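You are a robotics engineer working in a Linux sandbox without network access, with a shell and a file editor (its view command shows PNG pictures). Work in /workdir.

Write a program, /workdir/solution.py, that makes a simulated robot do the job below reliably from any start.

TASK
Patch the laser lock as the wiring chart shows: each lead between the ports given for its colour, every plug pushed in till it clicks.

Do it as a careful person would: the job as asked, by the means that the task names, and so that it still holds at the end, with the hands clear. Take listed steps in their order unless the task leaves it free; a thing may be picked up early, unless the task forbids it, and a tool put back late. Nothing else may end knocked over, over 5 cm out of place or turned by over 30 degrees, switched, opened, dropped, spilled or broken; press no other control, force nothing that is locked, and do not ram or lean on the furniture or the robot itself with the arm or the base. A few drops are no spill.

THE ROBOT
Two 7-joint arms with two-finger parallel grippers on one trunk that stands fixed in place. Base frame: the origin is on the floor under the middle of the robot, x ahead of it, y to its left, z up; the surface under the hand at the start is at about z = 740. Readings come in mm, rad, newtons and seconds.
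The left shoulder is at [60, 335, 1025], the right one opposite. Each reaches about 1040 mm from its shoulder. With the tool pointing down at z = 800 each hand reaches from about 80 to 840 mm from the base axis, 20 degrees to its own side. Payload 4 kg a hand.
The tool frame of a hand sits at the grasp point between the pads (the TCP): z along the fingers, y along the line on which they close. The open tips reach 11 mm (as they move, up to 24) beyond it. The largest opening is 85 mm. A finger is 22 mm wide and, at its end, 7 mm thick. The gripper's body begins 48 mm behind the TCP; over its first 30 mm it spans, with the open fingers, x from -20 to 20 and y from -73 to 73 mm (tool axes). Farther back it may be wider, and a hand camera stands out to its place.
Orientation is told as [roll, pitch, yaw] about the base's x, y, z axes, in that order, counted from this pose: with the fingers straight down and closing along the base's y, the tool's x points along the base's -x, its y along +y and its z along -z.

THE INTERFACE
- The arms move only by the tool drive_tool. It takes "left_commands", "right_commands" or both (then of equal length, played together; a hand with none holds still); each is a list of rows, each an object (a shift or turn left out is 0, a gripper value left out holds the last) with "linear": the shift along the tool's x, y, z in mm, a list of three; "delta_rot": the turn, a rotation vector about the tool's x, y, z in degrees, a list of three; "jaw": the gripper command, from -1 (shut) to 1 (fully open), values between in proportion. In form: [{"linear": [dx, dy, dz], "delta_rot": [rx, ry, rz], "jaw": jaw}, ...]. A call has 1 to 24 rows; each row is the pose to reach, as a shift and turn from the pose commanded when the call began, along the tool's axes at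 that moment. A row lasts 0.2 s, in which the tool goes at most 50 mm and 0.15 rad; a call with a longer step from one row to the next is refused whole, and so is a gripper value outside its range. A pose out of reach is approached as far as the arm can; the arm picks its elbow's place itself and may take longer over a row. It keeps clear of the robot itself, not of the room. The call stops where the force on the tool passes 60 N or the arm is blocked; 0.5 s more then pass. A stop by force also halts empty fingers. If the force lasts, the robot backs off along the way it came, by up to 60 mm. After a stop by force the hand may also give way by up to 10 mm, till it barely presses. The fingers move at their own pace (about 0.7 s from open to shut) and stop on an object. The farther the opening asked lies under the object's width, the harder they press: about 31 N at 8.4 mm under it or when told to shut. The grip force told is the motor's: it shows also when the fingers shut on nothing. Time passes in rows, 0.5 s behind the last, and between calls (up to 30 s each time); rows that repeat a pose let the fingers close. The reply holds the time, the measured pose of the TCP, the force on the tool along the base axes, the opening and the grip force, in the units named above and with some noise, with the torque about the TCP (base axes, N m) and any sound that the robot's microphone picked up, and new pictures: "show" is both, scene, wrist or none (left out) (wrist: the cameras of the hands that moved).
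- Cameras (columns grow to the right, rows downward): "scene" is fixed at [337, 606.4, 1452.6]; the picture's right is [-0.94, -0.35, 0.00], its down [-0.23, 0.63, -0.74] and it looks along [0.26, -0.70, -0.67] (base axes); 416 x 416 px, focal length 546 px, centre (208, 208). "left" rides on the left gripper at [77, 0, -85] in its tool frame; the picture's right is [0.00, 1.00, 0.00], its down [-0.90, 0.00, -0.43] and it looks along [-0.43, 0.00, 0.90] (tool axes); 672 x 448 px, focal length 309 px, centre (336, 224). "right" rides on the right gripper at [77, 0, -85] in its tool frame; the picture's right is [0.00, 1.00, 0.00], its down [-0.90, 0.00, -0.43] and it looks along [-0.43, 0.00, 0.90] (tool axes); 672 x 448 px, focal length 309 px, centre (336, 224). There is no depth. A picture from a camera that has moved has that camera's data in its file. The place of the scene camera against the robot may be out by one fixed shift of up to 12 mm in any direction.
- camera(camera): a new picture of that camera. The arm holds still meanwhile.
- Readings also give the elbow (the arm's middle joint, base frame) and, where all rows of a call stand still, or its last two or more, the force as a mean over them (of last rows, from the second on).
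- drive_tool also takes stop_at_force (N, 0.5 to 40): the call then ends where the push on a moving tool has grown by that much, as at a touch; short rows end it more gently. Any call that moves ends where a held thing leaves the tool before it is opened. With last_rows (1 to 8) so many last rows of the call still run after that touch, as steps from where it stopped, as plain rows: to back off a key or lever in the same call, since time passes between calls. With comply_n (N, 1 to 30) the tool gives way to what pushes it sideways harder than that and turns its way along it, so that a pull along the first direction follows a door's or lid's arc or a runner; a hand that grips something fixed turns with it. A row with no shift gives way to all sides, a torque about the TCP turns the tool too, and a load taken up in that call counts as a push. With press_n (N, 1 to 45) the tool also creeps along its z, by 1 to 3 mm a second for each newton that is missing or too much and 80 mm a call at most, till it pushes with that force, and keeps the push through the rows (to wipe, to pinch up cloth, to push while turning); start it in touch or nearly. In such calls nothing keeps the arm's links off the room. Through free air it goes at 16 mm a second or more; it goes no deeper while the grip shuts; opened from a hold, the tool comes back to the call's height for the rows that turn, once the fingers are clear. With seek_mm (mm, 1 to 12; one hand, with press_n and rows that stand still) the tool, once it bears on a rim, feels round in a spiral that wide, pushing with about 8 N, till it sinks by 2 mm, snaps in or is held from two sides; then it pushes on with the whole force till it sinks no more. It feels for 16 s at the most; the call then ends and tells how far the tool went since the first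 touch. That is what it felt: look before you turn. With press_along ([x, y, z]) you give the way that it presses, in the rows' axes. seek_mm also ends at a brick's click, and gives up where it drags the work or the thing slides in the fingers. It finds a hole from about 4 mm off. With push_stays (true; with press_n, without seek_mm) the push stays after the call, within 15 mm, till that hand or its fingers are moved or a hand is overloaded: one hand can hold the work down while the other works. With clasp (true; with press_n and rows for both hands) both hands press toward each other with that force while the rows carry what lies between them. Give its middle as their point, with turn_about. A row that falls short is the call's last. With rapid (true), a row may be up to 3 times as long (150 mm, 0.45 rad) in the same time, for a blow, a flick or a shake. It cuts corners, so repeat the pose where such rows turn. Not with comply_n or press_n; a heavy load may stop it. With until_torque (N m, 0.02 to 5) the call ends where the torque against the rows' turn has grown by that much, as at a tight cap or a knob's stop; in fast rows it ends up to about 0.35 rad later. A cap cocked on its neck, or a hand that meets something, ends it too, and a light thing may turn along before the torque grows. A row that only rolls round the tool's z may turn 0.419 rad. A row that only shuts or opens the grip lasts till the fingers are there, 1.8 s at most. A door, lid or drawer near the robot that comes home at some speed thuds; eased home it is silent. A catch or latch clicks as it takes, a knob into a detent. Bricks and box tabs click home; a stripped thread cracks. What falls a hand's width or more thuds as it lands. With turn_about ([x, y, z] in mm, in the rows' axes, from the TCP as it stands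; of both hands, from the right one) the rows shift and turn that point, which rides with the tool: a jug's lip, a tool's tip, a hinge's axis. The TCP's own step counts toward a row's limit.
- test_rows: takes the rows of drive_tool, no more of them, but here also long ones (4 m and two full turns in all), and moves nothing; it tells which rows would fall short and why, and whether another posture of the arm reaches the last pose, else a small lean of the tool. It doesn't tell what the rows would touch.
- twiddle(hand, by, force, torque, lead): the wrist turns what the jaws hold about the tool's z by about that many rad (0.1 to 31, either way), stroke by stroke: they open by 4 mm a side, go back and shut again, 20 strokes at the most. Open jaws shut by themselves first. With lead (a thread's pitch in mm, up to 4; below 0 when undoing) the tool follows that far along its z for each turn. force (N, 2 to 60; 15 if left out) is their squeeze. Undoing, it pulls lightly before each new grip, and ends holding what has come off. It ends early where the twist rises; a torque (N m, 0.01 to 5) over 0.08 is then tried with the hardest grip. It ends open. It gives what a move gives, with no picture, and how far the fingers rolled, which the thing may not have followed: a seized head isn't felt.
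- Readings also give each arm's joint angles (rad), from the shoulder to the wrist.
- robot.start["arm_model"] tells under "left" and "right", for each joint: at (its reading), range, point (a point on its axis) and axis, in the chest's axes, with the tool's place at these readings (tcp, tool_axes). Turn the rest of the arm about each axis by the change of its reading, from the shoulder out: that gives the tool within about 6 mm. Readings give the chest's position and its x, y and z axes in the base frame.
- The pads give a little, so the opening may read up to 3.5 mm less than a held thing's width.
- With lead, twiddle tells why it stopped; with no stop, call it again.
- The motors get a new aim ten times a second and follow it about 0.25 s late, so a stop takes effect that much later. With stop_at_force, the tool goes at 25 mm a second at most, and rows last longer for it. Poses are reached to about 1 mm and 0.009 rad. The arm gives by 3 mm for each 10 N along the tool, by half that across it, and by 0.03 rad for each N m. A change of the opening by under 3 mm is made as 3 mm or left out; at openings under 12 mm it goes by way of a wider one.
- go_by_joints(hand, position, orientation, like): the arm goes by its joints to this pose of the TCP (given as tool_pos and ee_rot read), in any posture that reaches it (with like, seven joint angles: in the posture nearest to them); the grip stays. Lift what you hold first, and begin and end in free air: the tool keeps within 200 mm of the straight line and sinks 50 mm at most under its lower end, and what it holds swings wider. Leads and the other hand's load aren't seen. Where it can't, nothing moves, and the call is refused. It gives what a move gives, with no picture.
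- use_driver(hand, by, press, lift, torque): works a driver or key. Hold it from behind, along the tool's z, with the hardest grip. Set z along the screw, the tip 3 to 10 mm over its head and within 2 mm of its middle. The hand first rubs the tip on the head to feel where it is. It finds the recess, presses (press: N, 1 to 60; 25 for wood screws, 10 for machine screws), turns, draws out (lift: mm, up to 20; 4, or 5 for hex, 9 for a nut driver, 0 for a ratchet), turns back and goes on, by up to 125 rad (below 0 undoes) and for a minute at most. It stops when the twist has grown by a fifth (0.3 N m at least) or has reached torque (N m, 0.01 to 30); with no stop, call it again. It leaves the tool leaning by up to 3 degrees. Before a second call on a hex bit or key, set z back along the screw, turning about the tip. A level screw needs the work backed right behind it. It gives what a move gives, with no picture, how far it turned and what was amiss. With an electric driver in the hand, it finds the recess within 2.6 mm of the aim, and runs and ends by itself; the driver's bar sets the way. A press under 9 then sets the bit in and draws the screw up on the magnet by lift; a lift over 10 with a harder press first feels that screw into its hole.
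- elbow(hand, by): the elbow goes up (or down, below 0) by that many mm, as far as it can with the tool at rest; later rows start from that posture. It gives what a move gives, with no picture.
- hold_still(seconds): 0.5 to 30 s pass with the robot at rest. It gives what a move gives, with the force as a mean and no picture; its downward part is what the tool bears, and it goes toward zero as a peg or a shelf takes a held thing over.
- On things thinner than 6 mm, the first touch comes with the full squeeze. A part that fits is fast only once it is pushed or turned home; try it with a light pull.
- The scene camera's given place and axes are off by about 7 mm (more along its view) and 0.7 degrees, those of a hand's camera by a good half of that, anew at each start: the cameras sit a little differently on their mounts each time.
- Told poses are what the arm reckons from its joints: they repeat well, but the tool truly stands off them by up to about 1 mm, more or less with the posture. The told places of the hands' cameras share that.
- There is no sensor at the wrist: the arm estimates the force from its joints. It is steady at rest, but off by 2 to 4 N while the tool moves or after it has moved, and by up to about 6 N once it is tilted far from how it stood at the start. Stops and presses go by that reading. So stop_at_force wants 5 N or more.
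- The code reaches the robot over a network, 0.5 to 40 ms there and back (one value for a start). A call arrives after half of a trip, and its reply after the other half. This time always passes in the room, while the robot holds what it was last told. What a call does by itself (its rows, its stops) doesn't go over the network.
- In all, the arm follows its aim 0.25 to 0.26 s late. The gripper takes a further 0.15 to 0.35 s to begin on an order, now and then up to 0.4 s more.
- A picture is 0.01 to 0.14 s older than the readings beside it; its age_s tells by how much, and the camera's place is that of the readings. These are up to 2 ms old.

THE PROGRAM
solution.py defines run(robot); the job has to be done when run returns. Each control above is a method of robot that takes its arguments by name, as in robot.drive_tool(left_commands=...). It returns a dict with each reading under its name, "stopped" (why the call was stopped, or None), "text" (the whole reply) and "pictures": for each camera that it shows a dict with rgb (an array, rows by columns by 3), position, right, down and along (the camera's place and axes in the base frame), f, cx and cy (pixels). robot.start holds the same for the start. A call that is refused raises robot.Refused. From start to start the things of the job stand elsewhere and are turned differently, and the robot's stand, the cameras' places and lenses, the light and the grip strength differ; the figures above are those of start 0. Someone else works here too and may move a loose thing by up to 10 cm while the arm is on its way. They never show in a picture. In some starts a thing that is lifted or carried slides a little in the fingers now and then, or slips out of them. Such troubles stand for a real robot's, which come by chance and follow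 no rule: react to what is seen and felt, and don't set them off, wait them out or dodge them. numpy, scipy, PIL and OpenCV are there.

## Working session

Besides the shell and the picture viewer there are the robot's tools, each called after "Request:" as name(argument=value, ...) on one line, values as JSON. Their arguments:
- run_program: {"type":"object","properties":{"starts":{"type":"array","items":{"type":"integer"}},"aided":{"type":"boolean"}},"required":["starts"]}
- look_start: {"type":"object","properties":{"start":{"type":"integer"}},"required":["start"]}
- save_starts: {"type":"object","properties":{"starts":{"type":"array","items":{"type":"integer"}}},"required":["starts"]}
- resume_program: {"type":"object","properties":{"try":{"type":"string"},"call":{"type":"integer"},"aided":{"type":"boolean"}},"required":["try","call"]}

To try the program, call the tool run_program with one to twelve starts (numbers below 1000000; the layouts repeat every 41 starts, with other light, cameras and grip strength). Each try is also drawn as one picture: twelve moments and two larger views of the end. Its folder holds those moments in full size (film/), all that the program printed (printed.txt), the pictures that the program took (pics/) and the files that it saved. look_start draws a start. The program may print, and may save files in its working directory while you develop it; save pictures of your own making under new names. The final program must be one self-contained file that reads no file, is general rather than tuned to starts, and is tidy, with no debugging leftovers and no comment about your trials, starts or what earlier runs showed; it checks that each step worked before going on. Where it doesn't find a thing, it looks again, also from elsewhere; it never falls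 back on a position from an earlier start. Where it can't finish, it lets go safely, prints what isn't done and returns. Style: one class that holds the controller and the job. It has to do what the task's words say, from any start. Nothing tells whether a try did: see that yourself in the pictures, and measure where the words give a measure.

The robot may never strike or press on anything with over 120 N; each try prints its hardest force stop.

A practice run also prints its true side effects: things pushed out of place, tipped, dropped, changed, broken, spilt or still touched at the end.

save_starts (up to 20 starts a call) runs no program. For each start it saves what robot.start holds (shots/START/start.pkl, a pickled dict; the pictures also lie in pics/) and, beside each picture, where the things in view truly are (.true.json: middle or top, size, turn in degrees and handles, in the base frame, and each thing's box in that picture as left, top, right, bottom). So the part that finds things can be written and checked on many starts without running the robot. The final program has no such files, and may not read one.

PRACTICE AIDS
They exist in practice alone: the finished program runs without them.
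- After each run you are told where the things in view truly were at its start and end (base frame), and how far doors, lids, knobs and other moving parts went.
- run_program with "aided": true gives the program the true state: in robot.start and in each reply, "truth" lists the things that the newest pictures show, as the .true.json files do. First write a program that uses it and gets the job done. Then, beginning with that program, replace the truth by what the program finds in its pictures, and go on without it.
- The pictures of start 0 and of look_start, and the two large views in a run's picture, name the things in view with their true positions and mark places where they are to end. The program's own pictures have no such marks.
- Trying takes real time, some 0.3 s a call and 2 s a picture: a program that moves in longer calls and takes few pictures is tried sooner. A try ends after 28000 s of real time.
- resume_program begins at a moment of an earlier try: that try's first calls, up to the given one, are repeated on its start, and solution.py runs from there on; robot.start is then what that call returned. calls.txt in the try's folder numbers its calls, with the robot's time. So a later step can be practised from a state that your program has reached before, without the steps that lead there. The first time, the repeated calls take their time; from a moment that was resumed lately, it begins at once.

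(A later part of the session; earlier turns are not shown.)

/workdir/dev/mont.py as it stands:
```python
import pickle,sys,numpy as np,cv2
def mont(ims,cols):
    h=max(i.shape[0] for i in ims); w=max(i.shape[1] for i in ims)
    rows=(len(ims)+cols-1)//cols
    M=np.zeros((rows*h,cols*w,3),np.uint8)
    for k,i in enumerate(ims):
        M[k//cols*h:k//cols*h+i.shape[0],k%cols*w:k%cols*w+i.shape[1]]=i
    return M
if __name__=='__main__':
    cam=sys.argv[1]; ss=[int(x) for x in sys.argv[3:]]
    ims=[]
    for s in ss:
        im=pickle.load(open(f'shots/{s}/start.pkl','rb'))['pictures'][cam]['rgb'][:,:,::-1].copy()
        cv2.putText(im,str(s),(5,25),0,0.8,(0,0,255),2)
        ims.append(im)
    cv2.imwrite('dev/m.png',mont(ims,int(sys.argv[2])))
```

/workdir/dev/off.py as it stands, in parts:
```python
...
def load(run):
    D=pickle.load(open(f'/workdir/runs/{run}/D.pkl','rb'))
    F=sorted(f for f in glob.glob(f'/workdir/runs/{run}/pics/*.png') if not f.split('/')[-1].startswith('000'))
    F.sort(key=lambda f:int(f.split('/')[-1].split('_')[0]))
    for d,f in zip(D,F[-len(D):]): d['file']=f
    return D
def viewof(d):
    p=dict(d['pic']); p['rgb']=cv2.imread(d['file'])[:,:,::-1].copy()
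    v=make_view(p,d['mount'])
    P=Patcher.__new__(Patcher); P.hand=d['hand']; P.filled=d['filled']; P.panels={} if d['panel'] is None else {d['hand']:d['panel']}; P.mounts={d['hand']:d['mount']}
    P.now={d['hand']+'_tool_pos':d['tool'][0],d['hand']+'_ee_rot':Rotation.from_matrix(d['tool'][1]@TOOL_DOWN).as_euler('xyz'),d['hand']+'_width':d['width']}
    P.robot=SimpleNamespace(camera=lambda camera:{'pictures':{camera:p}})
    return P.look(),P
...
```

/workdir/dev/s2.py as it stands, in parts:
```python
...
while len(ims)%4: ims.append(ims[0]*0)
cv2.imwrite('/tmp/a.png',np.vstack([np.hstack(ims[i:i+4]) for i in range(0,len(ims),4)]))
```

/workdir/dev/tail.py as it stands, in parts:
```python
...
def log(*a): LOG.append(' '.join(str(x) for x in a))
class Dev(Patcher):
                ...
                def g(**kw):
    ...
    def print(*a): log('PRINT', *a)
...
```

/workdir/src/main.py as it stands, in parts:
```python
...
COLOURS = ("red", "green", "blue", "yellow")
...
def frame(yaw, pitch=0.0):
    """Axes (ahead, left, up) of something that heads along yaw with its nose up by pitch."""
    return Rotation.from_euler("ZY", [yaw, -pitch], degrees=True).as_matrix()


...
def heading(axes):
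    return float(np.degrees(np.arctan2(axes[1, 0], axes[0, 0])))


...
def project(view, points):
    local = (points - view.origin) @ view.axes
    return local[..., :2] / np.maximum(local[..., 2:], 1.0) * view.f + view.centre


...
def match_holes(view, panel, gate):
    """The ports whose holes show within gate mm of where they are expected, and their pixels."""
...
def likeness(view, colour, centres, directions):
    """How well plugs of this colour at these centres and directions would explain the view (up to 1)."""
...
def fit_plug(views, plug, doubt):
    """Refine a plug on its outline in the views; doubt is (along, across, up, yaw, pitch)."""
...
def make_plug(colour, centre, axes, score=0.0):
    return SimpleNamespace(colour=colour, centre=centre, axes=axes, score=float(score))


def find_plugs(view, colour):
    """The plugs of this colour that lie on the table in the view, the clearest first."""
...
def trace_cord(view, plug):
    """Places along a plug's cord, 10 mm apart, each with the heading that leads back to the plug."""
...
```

Request:
run_program(starts=[9,10,11,13,15,17])

```text
start 9: the program ran to its end; ended at 858 s after 547 calls; force stops 0; side effects: none; picture: runs/019_start9/film.png
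truly, at the start (base frame, mm): yellow patch lead middle [321.0, 127.0, 743.0]; yellow plug middle [432.0, 99.0, 746.0], turned -116.0 degrees; yellow plug middle [399.0, 43.0, 746.0], turned -121.0 degrees; blue patch lead middle [281.0, 216.0, 744.0]; blue plug middle [396.0, 226.0, 746.0], turned -100.0 degrees; blue plug middle [382.0, 169.0, 746.0], turned -101.0 degrees; green patch lead middle [264.0, -250.0, 743.0]; green plug middle [348.0, -172.0, 746.0], turned -64.0 degrees; green plug middle [377.0, -231.0, 746.0], turned -64.0 degrees; red patch lead middle [291.0, -16.0, 743.0]; red plug middle [401.0, -49.0, 746.0], turned -124.0 degrees; red plug middle [364.0, -104.0, 746.0], turned -124.0 degrees; lock chassis middle [570.0, 6.0, 790.0], turned -91.0 degrees; coil spacer middle [530.0, -387.0, 779.0], turned -90.0 degrees; heat shield middle [490.0, 435.0, 797.0], turned -90.0 degrees; steel nozzle middle [365.0, 410.0, 762.0], turned -90.0 degrees
truly, at the end (base frame, mm): yellow patch lead middle [385.0, 106.0, 763.0]; yellow plug middle [490.0, 168.0, 781.0], turned -92.0 degrees; yellow plug middle [489.0, 30.0, 782.0], turned -91.0 degrees; blue patch lead middle [383.0, 107.0, 762.0]; blue plug middle [490.0, 122.0, 782.0], turned -91.0 degrees; blue plug middle [489.0, 76.0, 782.0], turned -91.0 degrees; green patch lead middle [381.0, -61.0, 761.0]; green plug middle [488.0, -16.0, 782.0], turned -91.0 degrees; green plug middle [487.0, -108.0, 782.0], turned -91.0 degrees; red patch lead middle [380.0, -112.0, 762.0]; red plug middle [488.0, -62.0, 782.0], turned -91.0 degrees; red plug middle [486.0, -154.0, 782.0], turned -91.0 degrees; heat shield middle [490.0, 435.0, 797.0], turned -90.0 degrees; coil spacer middle [530.0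, -387.0, 779.0], turned -90.0 degrees; coil spacer middle [530.0, -435.0, 779.0], turned -90.0 degrees; coil spacer middle [530.0, -483.0, 779.0], turned -90.0 degrees
8 filled; t 858.3 ; notes 13

start 10: the program ran to its end; ended at 604 s after 380 calls; force stops 0; side effects: none; picture: runs/019_start10/film.png
truly, at the start (base frame, mm): yellow patch lead middle [340.0, 101.0, 743.0]; yellow plug middle [452.0, 123.0, 746.0], turned -96.0 degrees; yellow plug middle [446.0, 57.0, 746.0], turned -96.0 degrees; blue patch lead middle [364.0, 275.0, 743.0]; blue plug middle [477.0, 293.0, 746.0], turned -98.0 degrees; blue plug middle [468.0, 227.0, 746.0], turned -98.0 degrees; green patch lead middle [337.0, -195.0, 743.0]; green plug middle [443.0, -152.0, 746.0], turned -85.0 degrees; green plug middle [448.0, -218.0, 746.0], turned -85.0 degrees; red patch lead middle [347.0, -32.0, 743.0]; red plug middle [455.0, 5.0, 746.0], turned -88.0 degrees; red plug middle [458.0, -61.0, 746.0], turned -88.0 degrees; steel nozzle middle [415.0, 410.0, 762.0], turned -90.0 degrees; heat shield middle [540.0, 435.0, 797.0], turned -90.0 degrees; coil spacer middle [580.0, -387.0, 779.0], turned -90.0 degrees; trap coil middle [450.0, -430.0, 749.0], turned -86.0 degrees
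truly, at the end (base frame, mm): yellow patch lead middle [446.0, 85.0, 762.0]; yellow plug middle [550.0, 15.0, 782.0], turned -91.0 degrees; blue patch lead middle [443.0, 83.0, 764.0]; blue plug middle [550.0, 107.0, 783.0], turned -90.0 degrees; blue plug middle [549.0, 61.0, 782.0], turned -91.0 degrees; green patch lead middle [445.0, -97.0, 762.0]; green plug middle [550.0, -32.0, 781.0], turned -89.0 degrees; green plug middle [549.0, -124.0, 781.0], turned -89.0 degrees; red patch lead middle [443.0, -116.0, 764.0]; red plug middle [550.0, -77.0, 782.0], turned -90.0 degrees; red plug middle [549.0, -169.0, 782.0], turned -91.0 degrees; heat shield middle [540.0, 435.0, 797.0], turned -90.0 degrees; steel nozzle middle [415.0, 410.0, 762.0], turned -90.0 degrees; coil spacer middle [580.0, -387.0, 779.0], turned -90.0 degrees; trap coil middle [450.0, -430.0, 749.0], turned -86.0 degrees; coil spacer middle [580.0, -435.0, 779.0], turned -90.0 degrees
8 filled; t 603.7 ; notes 5

start 11: the program ran to its end; ended at 795 s after 505 calls; force stops 0; side effects: none; picture: runs/019_start11/film.png
truly, at the start (base frame, mm): yellow patch lead middle [295.0, 7.0, 744.0]; yellow plug middle [378.0, 93.0, 746.0], turned -56.0 degrees; yellow plug middle [401.0, 31.0, 746.0], turned -55.0 degrees; blue patch lead middle [309.0, 231.0, 743.0]; blue plug middle [415.0, 272.0, 746.0], turned -85.0 degrees; blue plug middle [420.0, 206.0, 746.0], turned -85.0 degrees; green patch lead middle [277.0, -254.0, 743.0]; green plug middle [369.0, -186.0, 746.0], turned -70.0 degrees; green plug middle [391.0, -248.0, 746.0], turned -70.0 degrees; red patch lead middle [283.0, -67.0, 743.0]; red plug middle [389.0, -31.0, 746.0], turned -88.0 degrees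; red plug middle [396.0, -96.0, 746.0], turned -88.0 degrees; heat shield middle [490.0, 435.0, 797.0], turned -90.0 degrees; lock chassis middle [574.0, -14.0, 790.0], turned -89.0 degrees; steel nozzle middle [365.0, 410.0, 762.0], turned -90.0 degrees; coil spacer middle [530.0, -387.0, 779.0], turned -90.0 degrees
truly, at the end (base frame, mm): yellow patch lead middle [377.0, 83.0, 761.0]; yellow plug middle [484.0, 154.0, 781.0], turned -92.0 degrees; yellow plug middle [478.0, 16.0, 782.0], turned -93.0 degrees; blue patch lead middle [374.0, 85.0, 763.0]; blue plug middle [482.0, 108.0, 782.0], turned -93.0 degrees; blue plug middle [480.0, 62.0, 782.0], turned -93.0 degrees; green patch lead middle [368.0, -83.0, 767.0]; green plug middle [471.0, -122.0, 782.0], turned -92.0 degrees; green plug middle [476.0, -30.0, 783.0], turned 88.0 degrees; red patch lead middle [367.0, -103.0, 763.0]; red plug middle [473.0, -76.0, 782.0], turned -93.0 degrees; red plug middle [468.0, -167.0, 781.0], turned -94.0 degrees; heat shield middle [490.0, 435.0, 797.0], turned -90.0 degrees; coil spacer middle [530.0, -387.0, 779.0], turned -90.0 degrees; coil spacer middle [530.0, -435.0, 779.0], turned -90.0 degrees; coil spacer middle [530.0, -483.0, 779.0], turned -90.0 degrees
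8 filled; t 795.1 ; notes 10

start 13: the program ran to its end; ended at 704 s after 430 calls; force stops 0; side effects: none; picture: runs/019_start13/film.png
truly, at the start (base frame, mm): yellow patch lead middle [357.0, 90.0, 743.0]; yellow plug middle [462.0, 136.0, 746.0], turned -83.0 degrees; yellow plug middle [470.0, 71.0, 746.0], turned -83.0 degrees; blue patch lead middle [309.0, 287.0, 743.0]; blue plug middle [419.0, 254.0, 746.0], turned -123.0 degrees; blue plug middle [383.0, 199.0, 746.0], turned -123.0 degrees; green patch lead middle [361.0, -182.0, 743.0]; green plug middle [473.0, -157.0, 746.0], turned -94.0 degrees; green plug middle [468.0, -223.0, 746.0], turned -94.0 degrees; red patch lead middle [376.0, -5.0, 743.0]; red plug middle [489.0, 15.0, 746.0], turned -97.0 degrees; red plug middle [481.0, -50.0, 746.0], turned -97.0 degrees; lock chassis middle [630.0, 75.0, 790.0], turned -91.0 degrees; heat shield middle [540.0, 485.0, 797.0], turned -90.0 degrees; steel nozzle middle [415.0, 460.0, 762.0], turned -90.0 degrees; coil spacer middle [580.0, -337.0, 779.0], turned -90.0 degrees
truly, at the end (base frame, mm): yellow patch lead middle [495.0, 136.0, 807.0]; yellow plug middle [550.0, 236.0, 782.0], turned -87.0 degrees; yellow plug middle [549.0, 99.0, 782.0], turned -91.0 degrees; blue patch lead middle [443.0, 179.0, 763.0]; blue plug middle [549.0, 191.0, 782.0], turned -91.0 degrees; blue plug middle [548.0, 145.0, 783.0], turned -92.0 degrees; green patch lead middle [441.0, 10.0, 762.0]; green plug middle [548.0, 53.0, 781.0], turned -90.0 degrees; green plug middle [547.0, -39.0, 782.0], turned -91.0 degrees; red patch lead middle [440.0, -41.0, 761.0]; red plug middle [547.0, 7.0, 782.0], turned -90.0 degrees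; red plug middle [546.0, -85.0, 782.0], turned -91.0 degrees; heat shield middle [540.0, 485.0, 797.0], turned -90.0 degrees; steel nozzle middle [415.0, 460.0, 762.0], turned -90.0 degrees; trap coil middle [450.0, -379.0, 749.0], turned -86.0 degrees; coil spacer middle [580.0, -385.0, 779.0], turned -90.0 degrees
8 filled; t 703.5 ; notes 6

start 15: the program ran to its end; ended at 844 s after 547 calls; force stops 0; side effects: none; picture: runs/019_start15/film.png
truly, at the start (base frame, mm): yellow patch lead middle [316.0, -41.0, 744.0]; yellow plug middle [413.0, 20.0, 746.0], turned -75.0 degrees; yellow plug middle [430.0, -44.0, 746.0], turned -76.0 degrees; blue patch lead middle [292.0, 104.0, 743.0]; blue plug middle [403.0, 134.0, 746.0], turned -91.0 degrees; blue plug middle [401.0, 68.0, 746.0], turned -91.0 degrees; green patch lead middle [291.0, -205.0, 743.0]; green plug middle [405.0, -202.0, 746.0], turned -106.0 degrees; green plug middle [387.0, -266.0, 746.0], turned -106.0 degrees; red patch lead middle [336.0, -107.0, 744.0]; red plug middle [447.0, -84.0, 746.0], turned -93.0 degrees; red plug middle [442.0, -149.0, 746.0], turned -96.0 degrees; heat shield middle [540.0, 385.0, 797.0], turned -90.0 degrees; steel nozzle middle [415.0, 360.0, 762.0], turned -90.0 degrees; lock chassis middle [629.0, -83.0, 790.0], turned -90.0 degrees; coil spacer middle [580.0, -437.0, 779.0], turned -90.0 degrees
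truly, at the end (base frame, mm): yellow patch lead middle [390.0, 1.0, 756.0]; yellow plug middle [548.0, 78.0, 781.0], turned -89.0 degrees; yellow plug middle [386.0, -112.0, 747.0], turned -82.0 degrees; blue patch lead middle [440.0, 14.0, 761.0]; blue plug middle [547.0, 32.0, 781.0], turned -91.0 degrees; blue plug middle [547.0, -14.0, 782.0], turned -90.0 degrees; green patch lead middle [441.0, -164.0, 764.0]; green plug middle [547.0, -106.0, 782.0], turned -89.0 degrees; green plug middle [547.0, -198.0, 781.0], turned -90.0 degrees; red patch lead middle [386.0, -180.0, 755.0]; red plug middle [405.0, -128.0, 749.0], turned -104.0 degrees; red plug middle [546.0, -243.0, 782.0], turned -93.0 degrees; heat shield middle [540.0, 385.0, 797.0], turned -90.0 degrees; steel nozzle middle [415.0, 360.0, 762.0], turned -90.0 degrees; nozzle gasket middle [395.0, 440.0, 759.0], turned -90.0 degrees; coil spacer middle [580.0, -437.0, 779.0], turned -90.0 degrees
6 filled; t 843.6 ; notes 18

start 17: the program ran to its end; ended at 1122 s after 751 calls; force stops 0; side effects: none; picture: runs/019_start17/film.png
truly, at the start (base frame, mm): yellow patch lead middle [332.0, 50.0, 743.0]; yellow plug middle [444.0, 22.0, 746.0], turned -121.0 degrees; yellow plug middle [410.0, -34.0, 746.0], turned -120.0 degrees; blue patch lead middle [340.0, 217.0, 743.0]; blue plug middle [453.0, 200.0, 746.0], turned -115.0 degrees; blue plug middle [425.0, 141.0, 746.0], turned -115.0 degrees; green patch lead middle [340.0, -279.0, 743.0]; green plug middle [434.0, -213.0, 746.0], turned -72.0 degrees; green plug middle [454.0, -276.0, 746.0], turned -72.0 degrees; red patch lead middle [367.0, -71.0, 743.0]; red plug middle [481.0, -60.0, 746.0],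 turned -100.0 degrees; red plug middle [468.0, -124.0, 746.0], turned -101.0 degrees; lock chassis middle [625.0, -35.0, 790.0], turned -88.0 degrees; coil spacer middle [580.0, -437.0, 779.0], turned -90.0 degrees; heat shield middle [540.0, 385.0, 797.0], turned -90.0 degrees; steel nozzle middle [415.0, 360.0, 762.0], turned -90.0 degrees
truly, at the end (base frame, mm): yellow patch lead middle [436.0, 49.0, 761.0]; yellow plug middle [537.0, 123.0, 782.0], turned -88.0 degrees; yellow plug middle [543.0, -15.0, 782.0], turned -88.0 degrees; blue patch lead middle [433.0, 49.0, 763.0]; blue plug middle [539.0, 77.0, 782.0], turned -88.0 degrees; blue plug middle [541.0, 31.0, 782.0], turned -88.0 degrees; green patch lead middle [378.0, -156.0, 744.0]; green plug middle [469.0, -194.0, 746.0], turned -130.0 degrees; green plug middle [487.0, -176.0, 748.0], turned -90.0 degrees; red patch lead middle [444.0, -173.0, 765.0]; red plug middle [545.0, -107.0, 782.0], turned -88.0 degrees; red plug middle [549.0, -199.0, 783.0], turned -88.0 degrees; heat shield middle [540.0, 385.0, 797.0], turned -90.0 degrees; steel nozzle middle [415.0, 360.0, 762.0], turned -90.0 degrees; nozzle gasket middle [395.0, 440.0, 759.0], turned -90.0 degrees; coil spacer middle [580.0, -437.0, 779.0], turned -90.0 degrees
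6 filled; t 1122.3 ; notes 20
```

```bash
cd /workdir; python3 dev/sum.py 019 | sed 's/ F1\/0\.[0-9]//g; s/ s1.00//; s/ c0.00//' | cut -c1-200
```

```text
== 019_start10
 WIRING ok !#26 the ports did not show well enough to measure them.
 #54 y[451, 123] y-5 ->1l H(-6,21,-12) THUD#67 !#67 DEVDROP.
 #73 y[487, 135] y-11 ->1l H(-5,21,-13) !#87 DEVDROP.
 #93 y[516, 150] y-13 ->1l H(-6,21,-11) H(-6,22,-10) F8 adv2 SHORT G1:6.0 PRESS PINCH7 F18 adv5 ok
 #132 g[442, -152] y5 ->5r H(-6,20,-13) H(-7,21,-11) F25 adv9 ok F1/1.1
 #163 g[451, -215] y-46 ->7r H(-6,21,-12) H(-5,21,-11) F13 adv7 ok
 #190 r[455, -64] y2 c0.01 ->8r H(-6,20,-13) H(-7,20,-11) F22 adv8 ok
 #219 r[455, 3] y24 c0.01 ->6r H(-6,20,-12) !#233 DEVDROP.
 #239 r[523, -75] y-4 s0.99 c0.01 ->6r H(-5,22,-20) H(-6,23,-20) F20 adv9 ok
 #269 y[445, 52] y-28 ->4r H(-6,19,-13) THUD#282 !#282 DEVDROP.
 #288 b[466, 226] y-8 ->3l H(-6,22,-9) H(-6,22,-8) F13 adv8 ok
 #317 y[522, 11] y-26 ->4l H(-4,24,-18) H(-6,25,-17) F15 adv8 ok
 #346 b[482, 284] y52 c0.13 ->2l H(-6,22,-11) H(-7,22,-9) F15 adv8 ok G1:0.4 G2:0.1 G3:1.1 G4:0.1 G5:1.1 G6:0.9 G7:2.3 G8:1.0
== 019_start11
 WIRING ok
 #29 y[374, 93] y35 s0.98 c0.04 ->1l H(-5,21,-13) H(-4,21,-11) F10 adv2 SHORT G1:5.8 PRESS PINCH7 F13 adv6 ok
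 #68 b[417, 207] y5 ->3l H(-5,22,-12) THUD#81 !#81 DEVDROP.
 #87 b[414, 268] y41 c0.01 ->2l STOP#96 !#96 the plug could not be carried on.
 #102 y[405, 26] y-16 c0.02 ->4l H(-6,21,-14) THUD#115 !#115 DEVDROP.
 #121 b[460, 69] y-18 ->3l H(-5,22,-10) THUD#135 !#135 DEVDROP.
 #141 y[472, 1] y-24 s0.94 c0.02 ->4l H(-4,23,-18) !#154 DEVDROP.
 #160 g[388, -248] y19 ->7r H(-5,22,-10) THUD#174 !#174 DEVDROP.
 #180 y[482, -14] y-30 ->4r H(-4,23,-19) STOP#191 !#191 the plug could not be carried on.
 #197 g[389, -164] y-49 s0.90 c0.14 ->7r STOP#205 !#205 something lies under the fingers at the green plug.
 #211 y[485, -23] y-32 ->4r H(-4,24,-16) H(-5,24,-17) F14 adv9 ok
 #240 b[417, 269] y44 ->2l H(-6,22,-11) STOP#252 !#252 the plug could not be carried on.
 #258 b[460, 60] y-18 ->3l H(-4,22,-11) H(-6,23,-10) F17 adv9 ok
 #288 b[417, 273] y49 c0.01 ->2l TUG STOP#293
 #302 b[389, 233] y47 ->2l H(-5,22,-12) H(-4,22,-8) F11 adv8 ok
 #330 g[386, -162] y-49 s0.95 c0.10 ->7r STOP#339 !#339 something lies under the fingers at the green plug.
 #345 r[395, -97] y1 ->8r H(-5,22,-9) H(-6,23,-9) F19 adv9 ok
 #374 r[392, -33] y37 ->6r H(-5,22,-11) H(-6,23,-9) F19 adv9 ok
 #423 g[388, -164] y-46 s0.95 c0.14 ->7r TUG F1/29.1 FOLLOW [-14.7   7.8   0.   -3.7]
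 #439 g[370, -147] y-16 s0.76 c0.30 ->7r STOP#449 H(-10,25,-5) H(-11,27,-2) F19 adv9 ok
 #472 g[368, -103] y-13 c0.01 ->5r H(-6,23,-11) H(-6,23,-10) F20 adv9 ok G1:1.3 G2:1.2 G3:1.0 G4:1.2 G5:-0.2 G6:0.9 G7:1.1 G8:1.7
== 019_start13
 WIRING ok
 #29 b[419, 255] y-33 ->2l H(-5,22,-10) !#42 DEVDROP.
 #48 y[469, 71] y7 ->4l H(-5,22,-11) H(-5,22,-11) F8 adv3 SHORT G4:4.7 PRESS PINCH7 F8 adv4 ok
 #85 g[472, -156] y-4 ->5r H(-6,22,-12) H(-7,22,-10) F23 adv9 ok
 #117 r[479, -52] y-7 c0.01 ->8r H(-6,22,-12) H(-6,22,-11) F15 adv8 ok
 #145 g[471, -212] y-66 ->7r H(-6,22,-11) !#159 DEVDROP.
 #165 g[526, -49] y-1 ->7r TUG
 #179 g[476, -42] y-11 ->7r H(-6,22,-12) !#192 DEVDROP.
 #198 r[487, 15] y-6 s0.99 c0.01 ->6r H(-6,22,-12) H(-7,22,-10) F15 adv9 ok
 #226 b[441, 234] y-44 ->2l H(-6,22,-10) !#241 DEVDROP.
 #247 y[462, 140] y2 ->1l H(-5,21,-12) !#261 DEVDROP.
 #267 y[515, 239] y30 c0.06 ->1l H(-4,19,-15) H(-5,19,-16) F14 adv8 ok
 #294 g[524, -46] y-15 ->7l H(-5,22,-10) H(-6,23,-10) F14 adv8 ok
 #324 b[383, 189] y-74 s0.72 c0.24 ->3r H(-6,25,-9) !#343 the blue plug slipped in the fingers.
 #352 b[512, 193] y-59 ->2l TUG STOP#358
 #367 b[499, 197] y-36 s0.83 c0.23 ->2l H(-6,23,-9) H(-7,23,-7) F10 adv8 ok
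 #397 b[360, 186] y-84 ->3r H(-6,22,-11) H(-6,23,-7) F17 adv8 ok G1:0.8 G2:1.1 G3:0.8 G4:2.4 G5:0.9 G6:0.9 G7:0.6 G8:0.7
== 019_start15
 WIRING ok
 #29 b[398, 67] y-1 ->3l H(-5,22,-12) THUD#42 !#42 DEVDROP.
 #48 y[410, 18] y16 ->1l H(-5,21,-11) H(-6,21,-10) F11 adv4 SHORT G1:4.4 PRESS PINCH7 F14 adv4 ok
 #87 b[404, 135] y50 ->2l H(-5,22,-11) H(-6,23,-8) F14 adv8 ok
 #115 b[503, -5] y11 ->3l H(-6,22,-10) !#129 DEVDROP.
 #135 b[524, -20] y2 ->3l H(-5,22,-9) THUD#148 !#148 DEVDROP.
 #154 g[401, -203] y-16 ->5r H(-4,21,-13) !#168 DEVDROP.
 #174 g[434, -182] y-21 ->7r H(-6,22,-11) THUD#187 !#187 DEVDROP.
 #193 g[451, -189] y-27 ->5r H(-5,22,-10) H(-6,23,-7) F19 adv9 ok
 #222 g[393, -265] y-63 ->7r H(-7,22,-9) H(-8,23,-8) F13 adv9 ok F1/1.0
 #250 r[441, -149] y-7 ->8r H(-5,21,-12) H(-6,22,-10) F20 adv10 ok
 #279 r[452, -67] y-19 c0.10 ->6r STOP#288 !#288 something lies under the fingers at the red plug.
 #294 b[536, -22] y7 ->3r H(-5,21,-10) H(-6,22,-8) F23 adv9 ok
 #326 r[453, -62] y-11 c0.14 ->6r STOP#336 !#336 something lies under the fingers at the red plug.
 #342 r[454, -61] y-10 c0.15 ->6r TUG STOP#347
 #356 r[432, -82] y3 c0.17 ->6r STOP#363 !#363 something lies under the fingers at the red plug.
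 #369 y[408, -72] y26 s0.97 c0.24 ->4r STOP#378 !#378 something lies under the fingers at the yellow plug.
 #384 r[434, -83] y2 c0.15 ->6r STOP#391 !#391 something lies under the fingers at the red plug.
 #397 y[410, -72] y28 s0.96 c0.25 ->4r STOP#406 !#406 something lies under the fingers at the yellow plug.
 #426 r[436, -84] y-0 s0.99 c0.12 ->6r TUG STOP#431
 #440 r[410, -106] y1 c0.19 ->6r STOP#447 !#447 something lies under the fingers at the red plug.
 #453 r[410, -108] y-1 c0.18 ->6r STOP#462 !#462 something lies under the fingers at the red plug.
 #476 y[428, -458] y-61 s0.69 c0.36 ->4r !#481 the yellow plug is not where it was seen.
 #487 y[388, -94] y25 s0.80 c0.25 ->4r STOP#494 !#494 something lies under the fingers at the yellow plug.
 #500 y[392, -94] y25 c0.24 ->4r STOP#509 !#509 something lies under the fingers at the yellow plug. F1/1.0
 #523 r[415, -106] y-6 c0.16 ->6r TUG STOP#528
 #537 r[404, -126] y-12 s0.93 c0.36 ->6r STOP#544 !#544 something lies under the fingers at the red plug. !#547 Not done: no plug is home in SERVO SWEEP, SERVO SLOW
== 019_start17
 WIRING ok
 #29 b[450, 202] y-25 ->2l H(-7,22,-9) STOP#41 !#41 the plug could not be carried on.
 #47 g[452, -277] y18 ->7r H(-5,21,-11) !#61 DEVDROP.
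 #67 r[466, -123] y-11 ->8r H(-6,21,-11) THUD#80 !#80 DEVDROP.
 #86 r[480, -58] y-4 ->6r H(-5,22,-10) !#99 DEVDROP.
 #105 r[503, -108] y-22 ->6r H(-5,21,-12) H(-6,22,-11) F9 adv3 SHORT G6:5.3 PRESS PINCH7 F14 adv5 ok
 #143 y[409, -32] y-30 ->4r H(-5,21,-10) !#156 DEVDROP.
 #162 y[444, -22] y-13 ->4r H(-5,21,-11) H(-6,22,-10) F10 adv8 ok
 #191 y[444, 27] y-24 ->1r H(-5,21,-12) THUD#204 !#204 DEVDROP.
 #210 b[424, 142] y-25 ->3l H(-6,22,-9) H(-6,23,-7) F19 adv9 ok
 #240 y[507, 95] y12 ->1l H(-5,22,-11) H(-6,22,-8) F11 adv8 ok
 #268 b[461, 195] y34 ->2l H(-6,22,-10) H(-6,22,-8) F19 adv9 ok
 #297 r[481, -156] y-8 c0.24 ->8r STOP#307 !#307 something lies under the fingers at the red plug.
 #313 r[482, -156] y-7 c0.24 ->8r STOP#320 !#320 something lies under the fingers at the red plug.
 #346 r[476, -509] y-129 s0.66 c0.22 ->8r !#351 the red plug is not where it was seen.
 #377 g[485, -176] y2 s0.70 c0.32 ->5r STOP#386 !#386 something lies under the fingers at the green plug.
 #412 g[485, -177] y2 s0.70 c0.35 ->5r STOP#420 !#420 something lies under the fingers at the green plug.
 #446 r[460, -522] y11 s0.70 c0.20 ->8r !#451 the red plug is not where it was seen.
 #477 g[486, -177] y3 s0.70 c0.38 ->5r TUG !#482 the green plug is not where it was seen.
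 #508 r[476, -510] y-129 s0.73 c0.22 ->8r !#513 the red plug is not where it was seen.
 #539 g[466, -190] y-44 s0.68 c0.13 ->7r STOP#548 !#548 something lies under the fingers at the green plug.
 #574 r[482, -158] y-9 c0.23 ->8r TUG STOP#579
 #590 r[409, -128] y-67 c0.09 ->8r H(-7,22,-10) H(-8,23,-9) F21 adv8 ok
 #640 g[464, -191] y-66 s0.70 c0.26 ->7r STOP#649 !#649 something lies under the fingers at the green plug.
 #675 g[486, -177] y0 s0.70 c0.13 ->5r STOP#682 !#682 something lies under the fingers at the green plug.
 #708 g[485, -177] y4 s0.70 c0.14 ->7r STOP#717 !#717 something lies under the fingers at the green plug.
 #743 g[485, -177] y4 s0.70 c0.15 ->7r TUG !#748 the green plug is not where it was seen. !#751 Not done: no plug is home in SERVO FAST, CURRENT MOD
== 019_start9
 WIRING ok
 #29 y[396, 42] y-31 ->4l H(-4,23,-13) H(-4,23,-11) F8 adv1 SHORT G4:9.6 PRESS PINCH7
 #67 y[430, 24] y-5 ->4l STOP#76 !#76 the plug could not be carried on.
 #82 r[397, -50] y-34 ->6l H(-4,23,-12) !#95 DEVDROP.
 #101 b[378, 166] y-11 ->3l H(-6,25,-10) !#114 DEVDROP.
 #120 g[345, -174] y26 ->5r H(-5,22,-13) !#135 DEVDROP.
 #141 r[363, -102] y-34 ->8r H(-5,21,-11) THUD#154 !#154 DEVDROP. F1/1.0
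 #160 g[385, -221] y-49 ->7r H(-5,22,-8) THUD#173 !#173 DEVDROP. F1/1.1
 #179 g[415, -197] y-34 ->7r H(-4,22,-8) H(-5,23,-8) F20 adv8 ok F1/1.2
 #210 g[452, -16] y17 ->5r H(-5,20,-15) H(-6,20,-11) F18 adv9 ok
 #240 r[439, -138] y-22 c0.13 ->8r H(-4,22,-10) H(-5,22,-9) F14 adv9 ok F1/1.1
 #269 r[414, -48] y-10 c0.02 ->6r H(-6,22,-10) H(-6,22,-10) F14 adv9 ok
 #297 y[434, 26] y-7 ->4r H(-5,21,-10) H(-5,21,-9) F20 adv9 ok F1/1.0
 #327 y[432, 103] y-9 c0.27 ->1l STOP#337 !#337 something lies under the fingers at the yellow plug.
 #343 b[438, 114] y1 c0.33 ->3l STOP#350 !#350 something lies under the fingers at the blue plug.
 #356 y[430, 99] y-11 c0.28 ->1l STOP#365 !#365 something lies under the fingers at the yellow plug.
 #371 b[438, 114] y1 c0.33 ->3l STOP#378 !#378 something lies under the fingers at the blue plug.
 #384 y[430, 99] y-12 s0.96 c0.28 ->1l TUG STOP#389 !#390 the fingers missed the yellow cord.
 #396 b[438, 115] y1 c0.32 ->3l TUG STOP#401
 #410 b[396, 222] y22 ->2l H(-5,24,-11) H(-6,24,-9) F17 adv9 ok
 #439 y[401, 79] y-5 s0.93 c0.27 ->1l STOP#448 !#448 something lies under the fingers at the yellow plug.
 #454 y[401, 79] y-5 s0.96 c0.27 ->1l STOP#461 !#461 something lies under the fingers at the yellow plug.
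 #467 y[401, 80] y-4 s0.99 c0.27 ->1l TUG
 #481 b[410, 94] y7 ->3l H(-5,24,-10) H(-6,25,-8) F16 adv9 ok
 #512 y[300, 58] y79 ->1l H(-5,23,-13) H(-5,22,-12) F34 adv15 ok F1/2.2 G1:-0.1 G2:-0.8 G3:-1.1 G4:-0.4 G5:0.5 G6:0.7 G7:0.7 G8:1.0
```

```bash
cd /workdir/dev && cat > s3.py <<'E'
"""top-down crops for the sight_plug look that follows each given CHOOSE call: s3.py RUN:call ..."""
import sys,re
from off import *
ims=[]
for a in sys.argv[1:]:
    run,calls=a.split(':'); D=load(run); L=open(f'/workdir/runs/{run}/log.txt').read()
    for call in calls.split(','):
        m=re.search(r'CHOOSE (\w+) \[(.*?)\].* #'+call+'\n',L); c=np.array([float(x) for x in m[2].split()])
        d=[d for d in D if d['call']>int(call)][0]
        v,_=viewof(d); g=np.stack(np.meshgrid(np.linspace(85,-85,255),np.linspace(70,-130,300)),-1)
        im=cv2.remap(v.rgb[:,:,::-1].copy(),project(v,c+np.dstack([g[...,1],g[...,0],0*g[...,0]])).astype(np.float32),None,cv2.INTER_CUBIC)
        cv2.putText(im,run[9:]+':'+call+m[1][0],(4,16),0,.55,(255,255,255),2); ims.append(im)
while len(ims)%5: ims.append(ims[0]*0)
cv2.imwrite('/tmp/a.png',np.vstack([np.hstack(ims[i:i+5]) for i in range(0,len(ims),5)]))
E
python3 s3.py 019_start15:279,342,356,426,523 019_start17:29,297,477,574,743 019_start9:67,327,439 019_start11:87,423
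```

```text
(no output)
```

View /tmp/a.png

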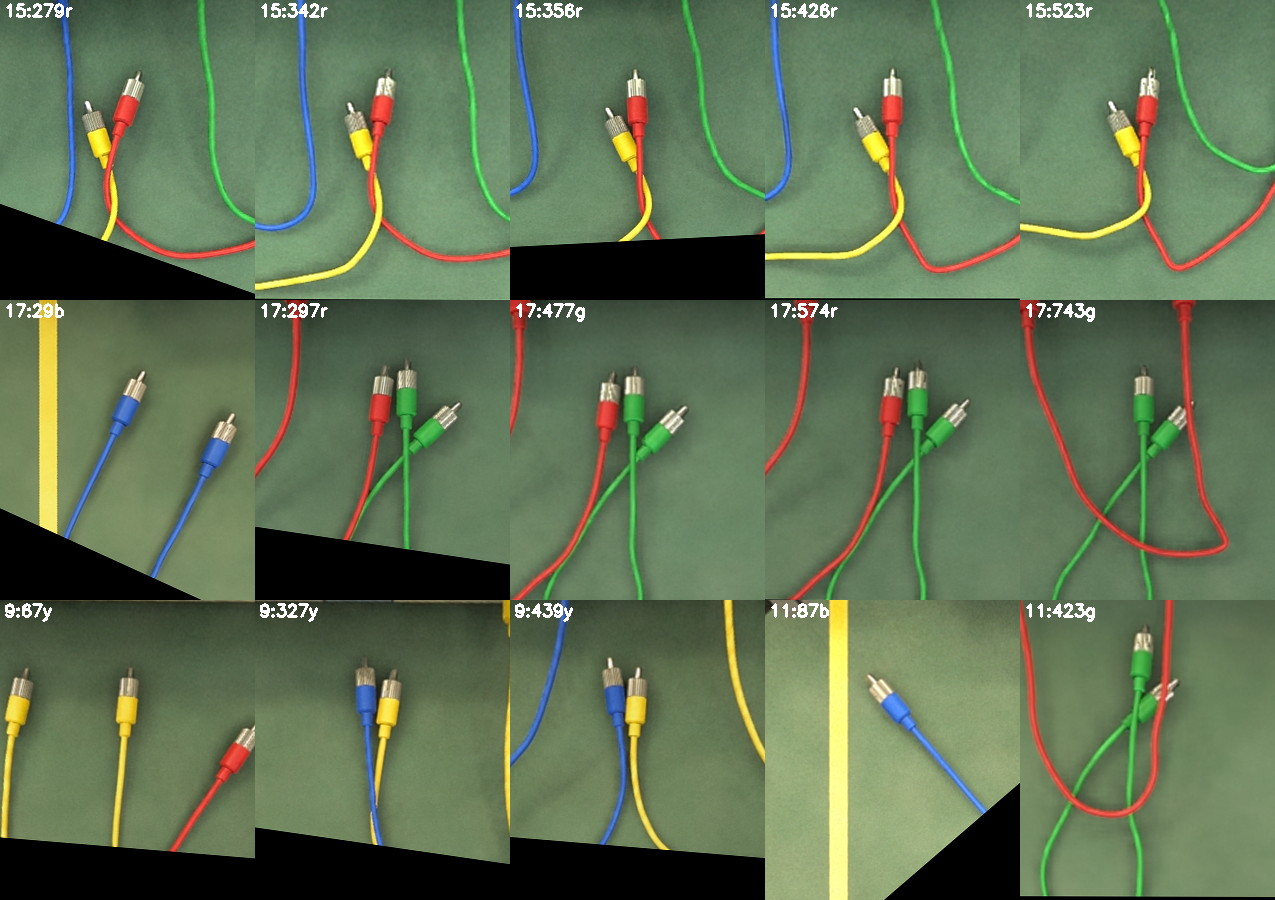

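```bash
cd /workdir; f(){ grep -E "#($2) drive" runs/019_start$1/log.txt | sed 's/ q\[.*\]//; s/stopped in \(row [0-9]*\).*/STOP \1/' | cut -c7-130; echo; }; f 17 "3[7-9]|4[0-2]"; f 11 "9[3-7]|25[0-3]|19[01]"; f 11 "42[6-9]|43[0-2]"; f 9 "7[4-6]"
```

```text
#37 drive l t67.5 p[442.2, 204.9, 766.2] r[  0.1  -9.8 -25.1] F[-0.8  0.1  0.1] w12.8
#38 drive l t69.4 p[442.6, 204.7, 791.5] r[  0.1  -9.8 -25.1] F[-1.   0.2 -1.9] w12.8
#40 drive l t72.0 p[443.1, 204.5, 839.2] r[  0.1  -9.8 -25.1] F[ 0.6 -0.6 -2.7] w11.6
#41 drive l t72.4 p[443.5, 204.1, 839.4] r[  0.1  -9.8 -25.1] F[ 0.9 -0.1 -1.3] w0.0 STOP row 1
#42 drive l t73.9 p[443.3, 204.1, 839.3] r[  0.1  -9.8 -25.1] F[ 0.7 -0.1 -0.8] w22.8

#94 drive l t161.2 p[408.8, 262.3, 766.5] r[  0.1 -10.2  40.5] F[0.8 2.7 0.4] w22.8
#95 drive l t162.9 p[409.1, 262.6, 766.7] r[  0.1 -10.2  40.5] F[ 0.2  1.8 -0.6] w12.9
#96 drive l t164.3 p[409.3, 263.2, 790.5] r[  0.  -10.2  40.5] F[ 1.   2.4 -0.3] w0.0 STOP row 1
#97 drive l t165.8 p[409.5, 263.2, 790.4] r[  0.  -10.2  40.5] F[ 1.1  2.4 -0.4] w22.8
#191 drive r t309.3 p[471.5, -7.5, 839.3] r[ -0.1 -18.  -30.2] F[-1.1  1.6 -1.8] w0.0 STOP row 2
#250 drive l t400.8 p[408.4, 264.4, 790.5] r[  0.  -10.   44.4] F[-0.2  0.7 -0.2] w12.9
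#252 drive l t402.4 p[407.4, 264.0, 817.5] r[  0.  -10.1  44.4] F[1.9 3.9 0.7] w0.0 STOP row 2
#253 drive l t404.2 p[407.4, 264.1, 817.3] r[  0.  -10.1  44.4] F[1.8 3.7 0.6] w22.8

#426 drive r t670.6 p[351.9, -129.1, 890.3] r[ -0.1   0.2 -42.5] F[-0.4  0.7  1.1] w22.8
#427 drive r t675.8 p[351.7, -128.6, 776.4] r[ -0.2   0.2 -42.5] F[-0.3  0.1  2. ] w22.8
#428 drive r t677.9 p[352.0, -128.9, 764.1] r[  0.    0.1 -42.5] F[-1.5 -0.2  5.8] w22.8
#429 drive r t680.0 p[351.7, -128.4, 764.2] r[  0.    0.  -42.5] F[-1.8 -0.5  6.7] w2.8
#430 drive r t681.8 p[322.1, -128.7, 771.9] r[  0.1   0.  -42.5] F[3.6 0.5 0.3] w2.8
#431 drive r t683.6 p[321.8, -132.5, 771.5] r[0.  0.  1.1] F[ 0.5  0.8 -1. ] w2.8
#432 drive r t685.1 p[323.8, -132.3, 772.0] r[ 0.  -0.2  1. ] F[ 2.1  0.8 -0.7] w23.1

#74 drive l t126.1 p[421.5, 24.6, 766.2] r[-0.1 -9.9 -5. ] F[ 0.4 -1.3  0.6] w22.8
#75 drive l t127.7 p[421.5, 24.6, 766.3] r[-0.1 -9.9 -5. ] F[ 0.4 -1.2  0.8] w12.8
#76 drive l t129.6 p[421.2, 24.6, 791.5] r[-0.1 -9.9 -5. ] F[ 0.2 -2.   0.9] w0.0 STOP row 3
```

```bash
cd /workdir/dev && cat > /tmp/q.py <<'E'
from off import *
D=load('019_start17')
for d in D:
    if d['call'] in (479,481,483,745,747,749) or 477<d['call']<484:
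        v,P=viewof(d); p0=make_plug('green',np.array([486,-177,746.5]),frame(3)); f=fit_plug([v],p0,(3,3,.7,8,2))
        print(d['call'],d['tag'],[(p.centre,round(heading(p.axes)),round(p.score,2),len(trace_cord(v,p))) for p in find_plugs(v,'green')],'fit',f.centre,round(f.score,2),len(trace_cord(v,f)),'init',likeness(v,'green',p0.centre,p0.axes[:,0]))
print('far false')
for run in ('019_start17','019_start15'):
  for d in load(run):
    if d['tag']=='survey' and abs(d['tool'][0][1])>280 and d['call']<480:
        v,P=viewof(d)
        for c in COLOURS:
            for p in find_plugs(v,c):
                if abs(p.centre[1])>380: print(run,d['call'],c,p.centre,round(p.score,2),len(trace_cord(v,p)))
D=load('019_start10')
for d in D[:16]:
    v,P=viewof(d); print(d['call'],d['tag'],d['hand'],d['tool'][0],d['panel'],len(match_holes(v,d['panel'],12)[0]) if d['panel'] is not None else '')
E
PYTHONPATH=. python3 /tmp/q.py; head -30 ../runs/019_start10/log.txt | grep -v LOOK | sed 's/ q\[.*\]//; s/stopped in \(row [0-9]*\).*/STOP \1/' | cut -c7-130 | tail -14
```

```text
NG ok
#7 drive r t13.6 p[453.7, -77.7, 899.6] r[  0.1 -35.1   0.1] F[-1.5 -0.1 -0.2] w85.2
#9 drive r t18.1 p[494.3, -77.6, 829.6] r[ -0.1 -22.2  28.1] F[-1.9 -0.7 -0.2] w85.2
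#11 drive r t21.1 p[494.0, -77.3, 830.0] r[ -0.1 -22.3 -28. ] F[-1.2  0.6 -0.5] w85.2
#13 drive r t23.6 p[503.7, -77.1, 804.9] r[  0.  -10.1  -0.1] F[-0.9  1.5  0.5] w85.2
#15 drive r t28.5 p[523.7, -77.6, 889.8] r[-0.1 -4.8  0.1] F[-0.5  0.  -0.7] w85.2
ght [563.6 -10.  783.1  -0.2] [ 2.3  1.7 -3.2] [ 0.2  0.7 -0.2]
#17 go_by r t31.7 p[450.0, -400.3, 1029.8] r[0.2 0.  0.2] F[-1.7  0.6 -0.5] w85.2
#18 drive l t35.0 p[456.5, 42.7, 899.3] r[ -0.1 -35.2   0.3] F[ 1.5 -1.  -2. ] w85.2
#20 drive l t39.6 p[496.0, 42.7, 829.0] r[ -0.1 -22.2  27.9] F[-0.6 -0.2 -0.2] w85.2
#22 drive l t42.4 p[495.9, 43.1, 829.7] r[  0.2 -22.2 -27.7] F[ 0.9 -1.  -1.5] w85.2
#24 drive l t44.8 p[505.5, 42.9, 804.3] r[  0.2 -10.    0.2] F[-0.3  0.9  0.2] w85.2
#26 drive l t49.7 p[525.8, 42.7, 889.8] r[-0.1 -4.9 -0.1] F[-0.7 -0.1 -0.9] w85.2
Trying again: the ports did not show well enough to measure them.Traceback (most recent call last):
  File "/tmp/q.py", line 1, in <module>
    from off import *
  File "/workdir/dev/off.py", line 3, in <module>
    from main import *
  File "/workdir/src/main.py", line 9, in <module>
    import cv2
ModuleNotFoundError: No module named 'cv2'
```

```bash
cd /workdir/dev && cp /tmp/q.py q.py && python3 q.py
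```

```text
479 sight_plug [] fit [ 486.1 -173.5  746.7] 0.4 11 init 0.1323173
481 sight_plug [(array([ 465.8, -190.2,  746.6]), -40, 0.66, 11)] fit [ 486.1 -173.8  746.6] 0.4 11 init 0.2534725
483 sight_plug [] fit [ 486.  -172.8  746.7] 0.4 11 init 0.03850782
745 sight_plug [] fit [ 484.1 -174.   746.8] 0.25 11 init 0.2471031
747 sight_plug [] fit [ 484.9 -174.9  746.2] 0.35 11 init 0.36682588
749 sight_plug [] fit [ 483.8 -173.5  746.8] 0.21 11 init 0.15562522
far false
019_start17 337 yellow [440.1 599.8 746.4] 0.75 5
019_start17 346 red [ 459.7 -522.6  746.5] 0.75 14
019_start17 377 red [ 458.7 -522.5  746.7] 0.71 14
019_start17 412 red [ 458.6 -523.   746.5] 0.68 7
019_start17 437 red [489.7 627.2 747. ] 0.71 0
019_start17 446 red [ 459.7 -522.4  746.8] 0.7 1
019_start17 468 red [490.4 629.4 746.7] 0.7 0
019_start17 468 yellow [437.2 604.1 746.5] 0.71 5
019_start15 426 yellow [ 834.7 -784.8  746.5] 0.91 0
019_start15 426 yellow [ 837.3 -771.8  746.6] 0.7 0
019_start15 476 yellow [ 429.2 -511.   746.6] 0.7 0
4 find_panel right [399.1   0.4 979. ] None 
6 read_chart right [534.5 -17.1 999.2] [564.6 -17.4 782.   -0.5] 0
8 calibrate right [453.7 -77.7 899.6] [564.6 -17.4 782.   -0.5] 10
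10 calibrate right [494.3 -77.6 829.6] [564.6 -17.4 782.   -0.5] 8
12 calibrate right [494.  -77.3 830. ] [564.6 -17.4 782.   -0.5] 6
14 calibrate right [503.7 -77.1 804.9] [564.6 -17.4 782.   -0.5] 7
16 calibrate right [523.7 -77.6 889.8] [564.6 -17.4 782.   -0.5] 9
19 calibrate left [456.5  42.7 899.3] [564.6 -17.4 782.   -0.5] 0
21 calibrate left [496.   42.7 829. ] [564.6 -17.4 782.   -0.5] 0
23 calibrate left [495.9  43.1 829.7] [564.6 -17.4 782.   -0.5] 0
25 calibrate left [505.5  42.9 804.3] [564.6 -17.4 782.   -0.5] 0
27 calibrate left [525.8  42.7 889.8] [564.6 -17.4 782.   -0.5] 0
31 find_panel right [400.7   0.7 979.4] [563.6 -10.  783.1  -0.2] 10
33 calibrate right [455.2 -70.7 899.1] [564.7 -10.4 782.   -0. ] 10
35 calibrate right [494.9 -70.8 829.5] [564.7 -10.4 782.   -0. ] 7
37 calibrate right [494.8 -70.6 829.7] [564.7 -10.4 782.   -0. ] 7
```

```bash
cd /workdir/dev && cat > q.py <<'E'
from off import *
D=load('019_start17'); ims=[]
for d in D:
    if d['call'] in (479,481,745,379):
        v,P=viewof(d); p0=make_plug('green',np.array([486,-175,746.5]),frame(0)); f=fit_plug([v],p0,(3,3,.7,8,2))
        c=np.round(project(v,p0.centre)).astype(int); sl=np.s_[max(c[1]-40,0):max(c[1]-40,0)+80,c[0]-40:c[0]+40]
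        up=lambda a:cv2.resize(a,None,fx=4,fy=4,interpolation=cv2.INTER_NEAREST)[::-1,::-1]
        m=np.dstack([v.metal,v.masks['green'],v.foreign['green']])[sl]*255
        ims.append(np.vstack([up(v.rgb[sl][:,:,::-1]),up(m.astype(np.uint8))]))
        print(d['call'],f.centre,heading(f.axes),f.score, v.rgb[c[1]-5,c[0]], v.rgb[c[1],c[0]+30])
cv2.imwrite('/tmp/a.png',np.hstack(ims))
E
python3 q.py
```

```text
379 [ 486.6 -173.6  746.6] -0.5818210049341628 0.8144732713699341 [ 49 142  57] [192  60  51]
479 [ 486.2 -173.5  746.6] 4.923599500215748 0.39953774213790894 [ 66 173  72] [ 86 107  82]
481 [ 486.  -173.7  746.6] 6.415310891453941 0.39967554807662964 [ 77 194  83] [79 99 75]
745 [ 484.5 -174.   746.6] 14.1333268175146 0.27754145860671997 [ 60 163  68] [ 89 113  86]
```

View /tmp/a.png

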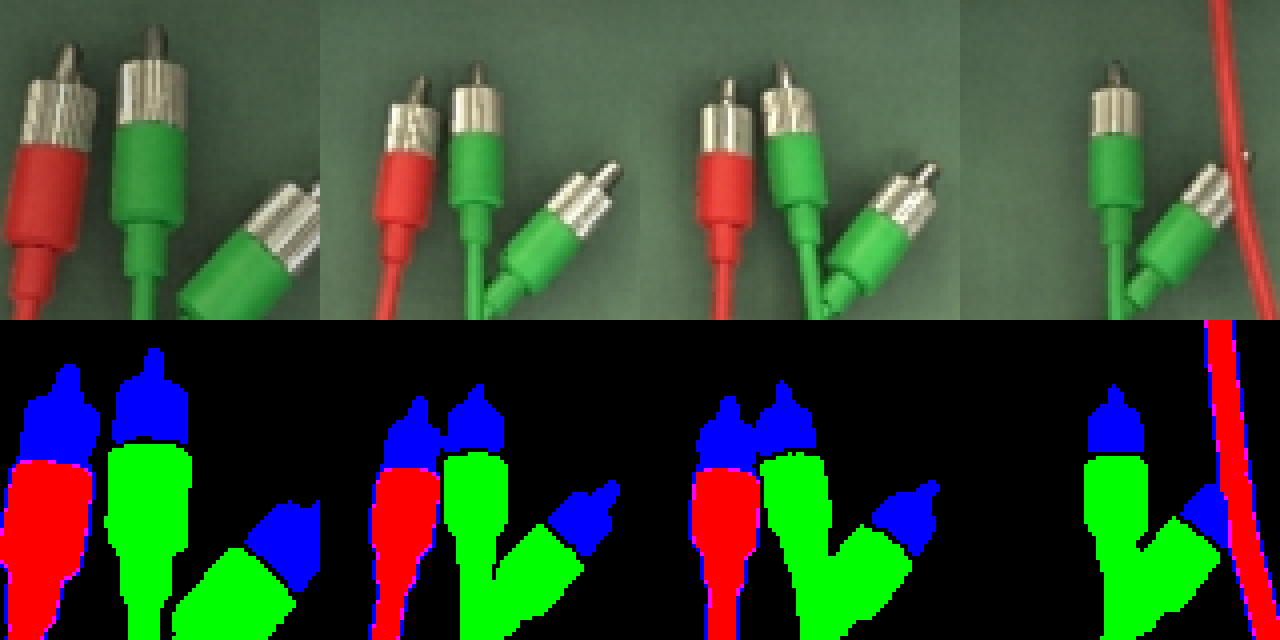

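```bash
cd /workdir/dev && cat t7.py | head -40; time python3 t7.py | tail -15
```

```text
import sys
from off import *
for run in sys.argv[1:]:
  for d in load(run):
    if d['tag'] not in('survey','sight_plug') or d['call']>205: continue
    v,P=viewof(d); out=[]
    T=[t for t in d['truth'] if t['name'].endswith(' plug') and t['centre'][2]<770]
    used=set()
    for c in COLOURS:
        for p in find_plugs(v,c):
            TT=[t for t in T if t['name']==c+' plug']
            t=min(TT,key=lambda t:np.linalg.norm(p.centre-t['centre'])) if TT else None
            e=np.linalg.norm((p.centre-t['centre'])[:2]) if t else 999
            if e>10: out.append(f'FALSE {c} {p.centre} {heading(p.axes):.0f} {p.score:.2f}')
            else:
                used.add(id(t))
                if p.score<.95 or e>3: out.append(f"{c} {(p.centre-t['centre'])} dyaw {(heading(p.axes)-t['yaw'])%180-90:.0f} {p.score:.2f}")
    out+=[f"MISS {t['name']} {t['centre']}" for t in T if id(t) not in used and d['tag']=='survey']
    print(d['call'],d['tag'],out)
real	0m0.325s
user	0m0.498s
sys	0m0.032s
```

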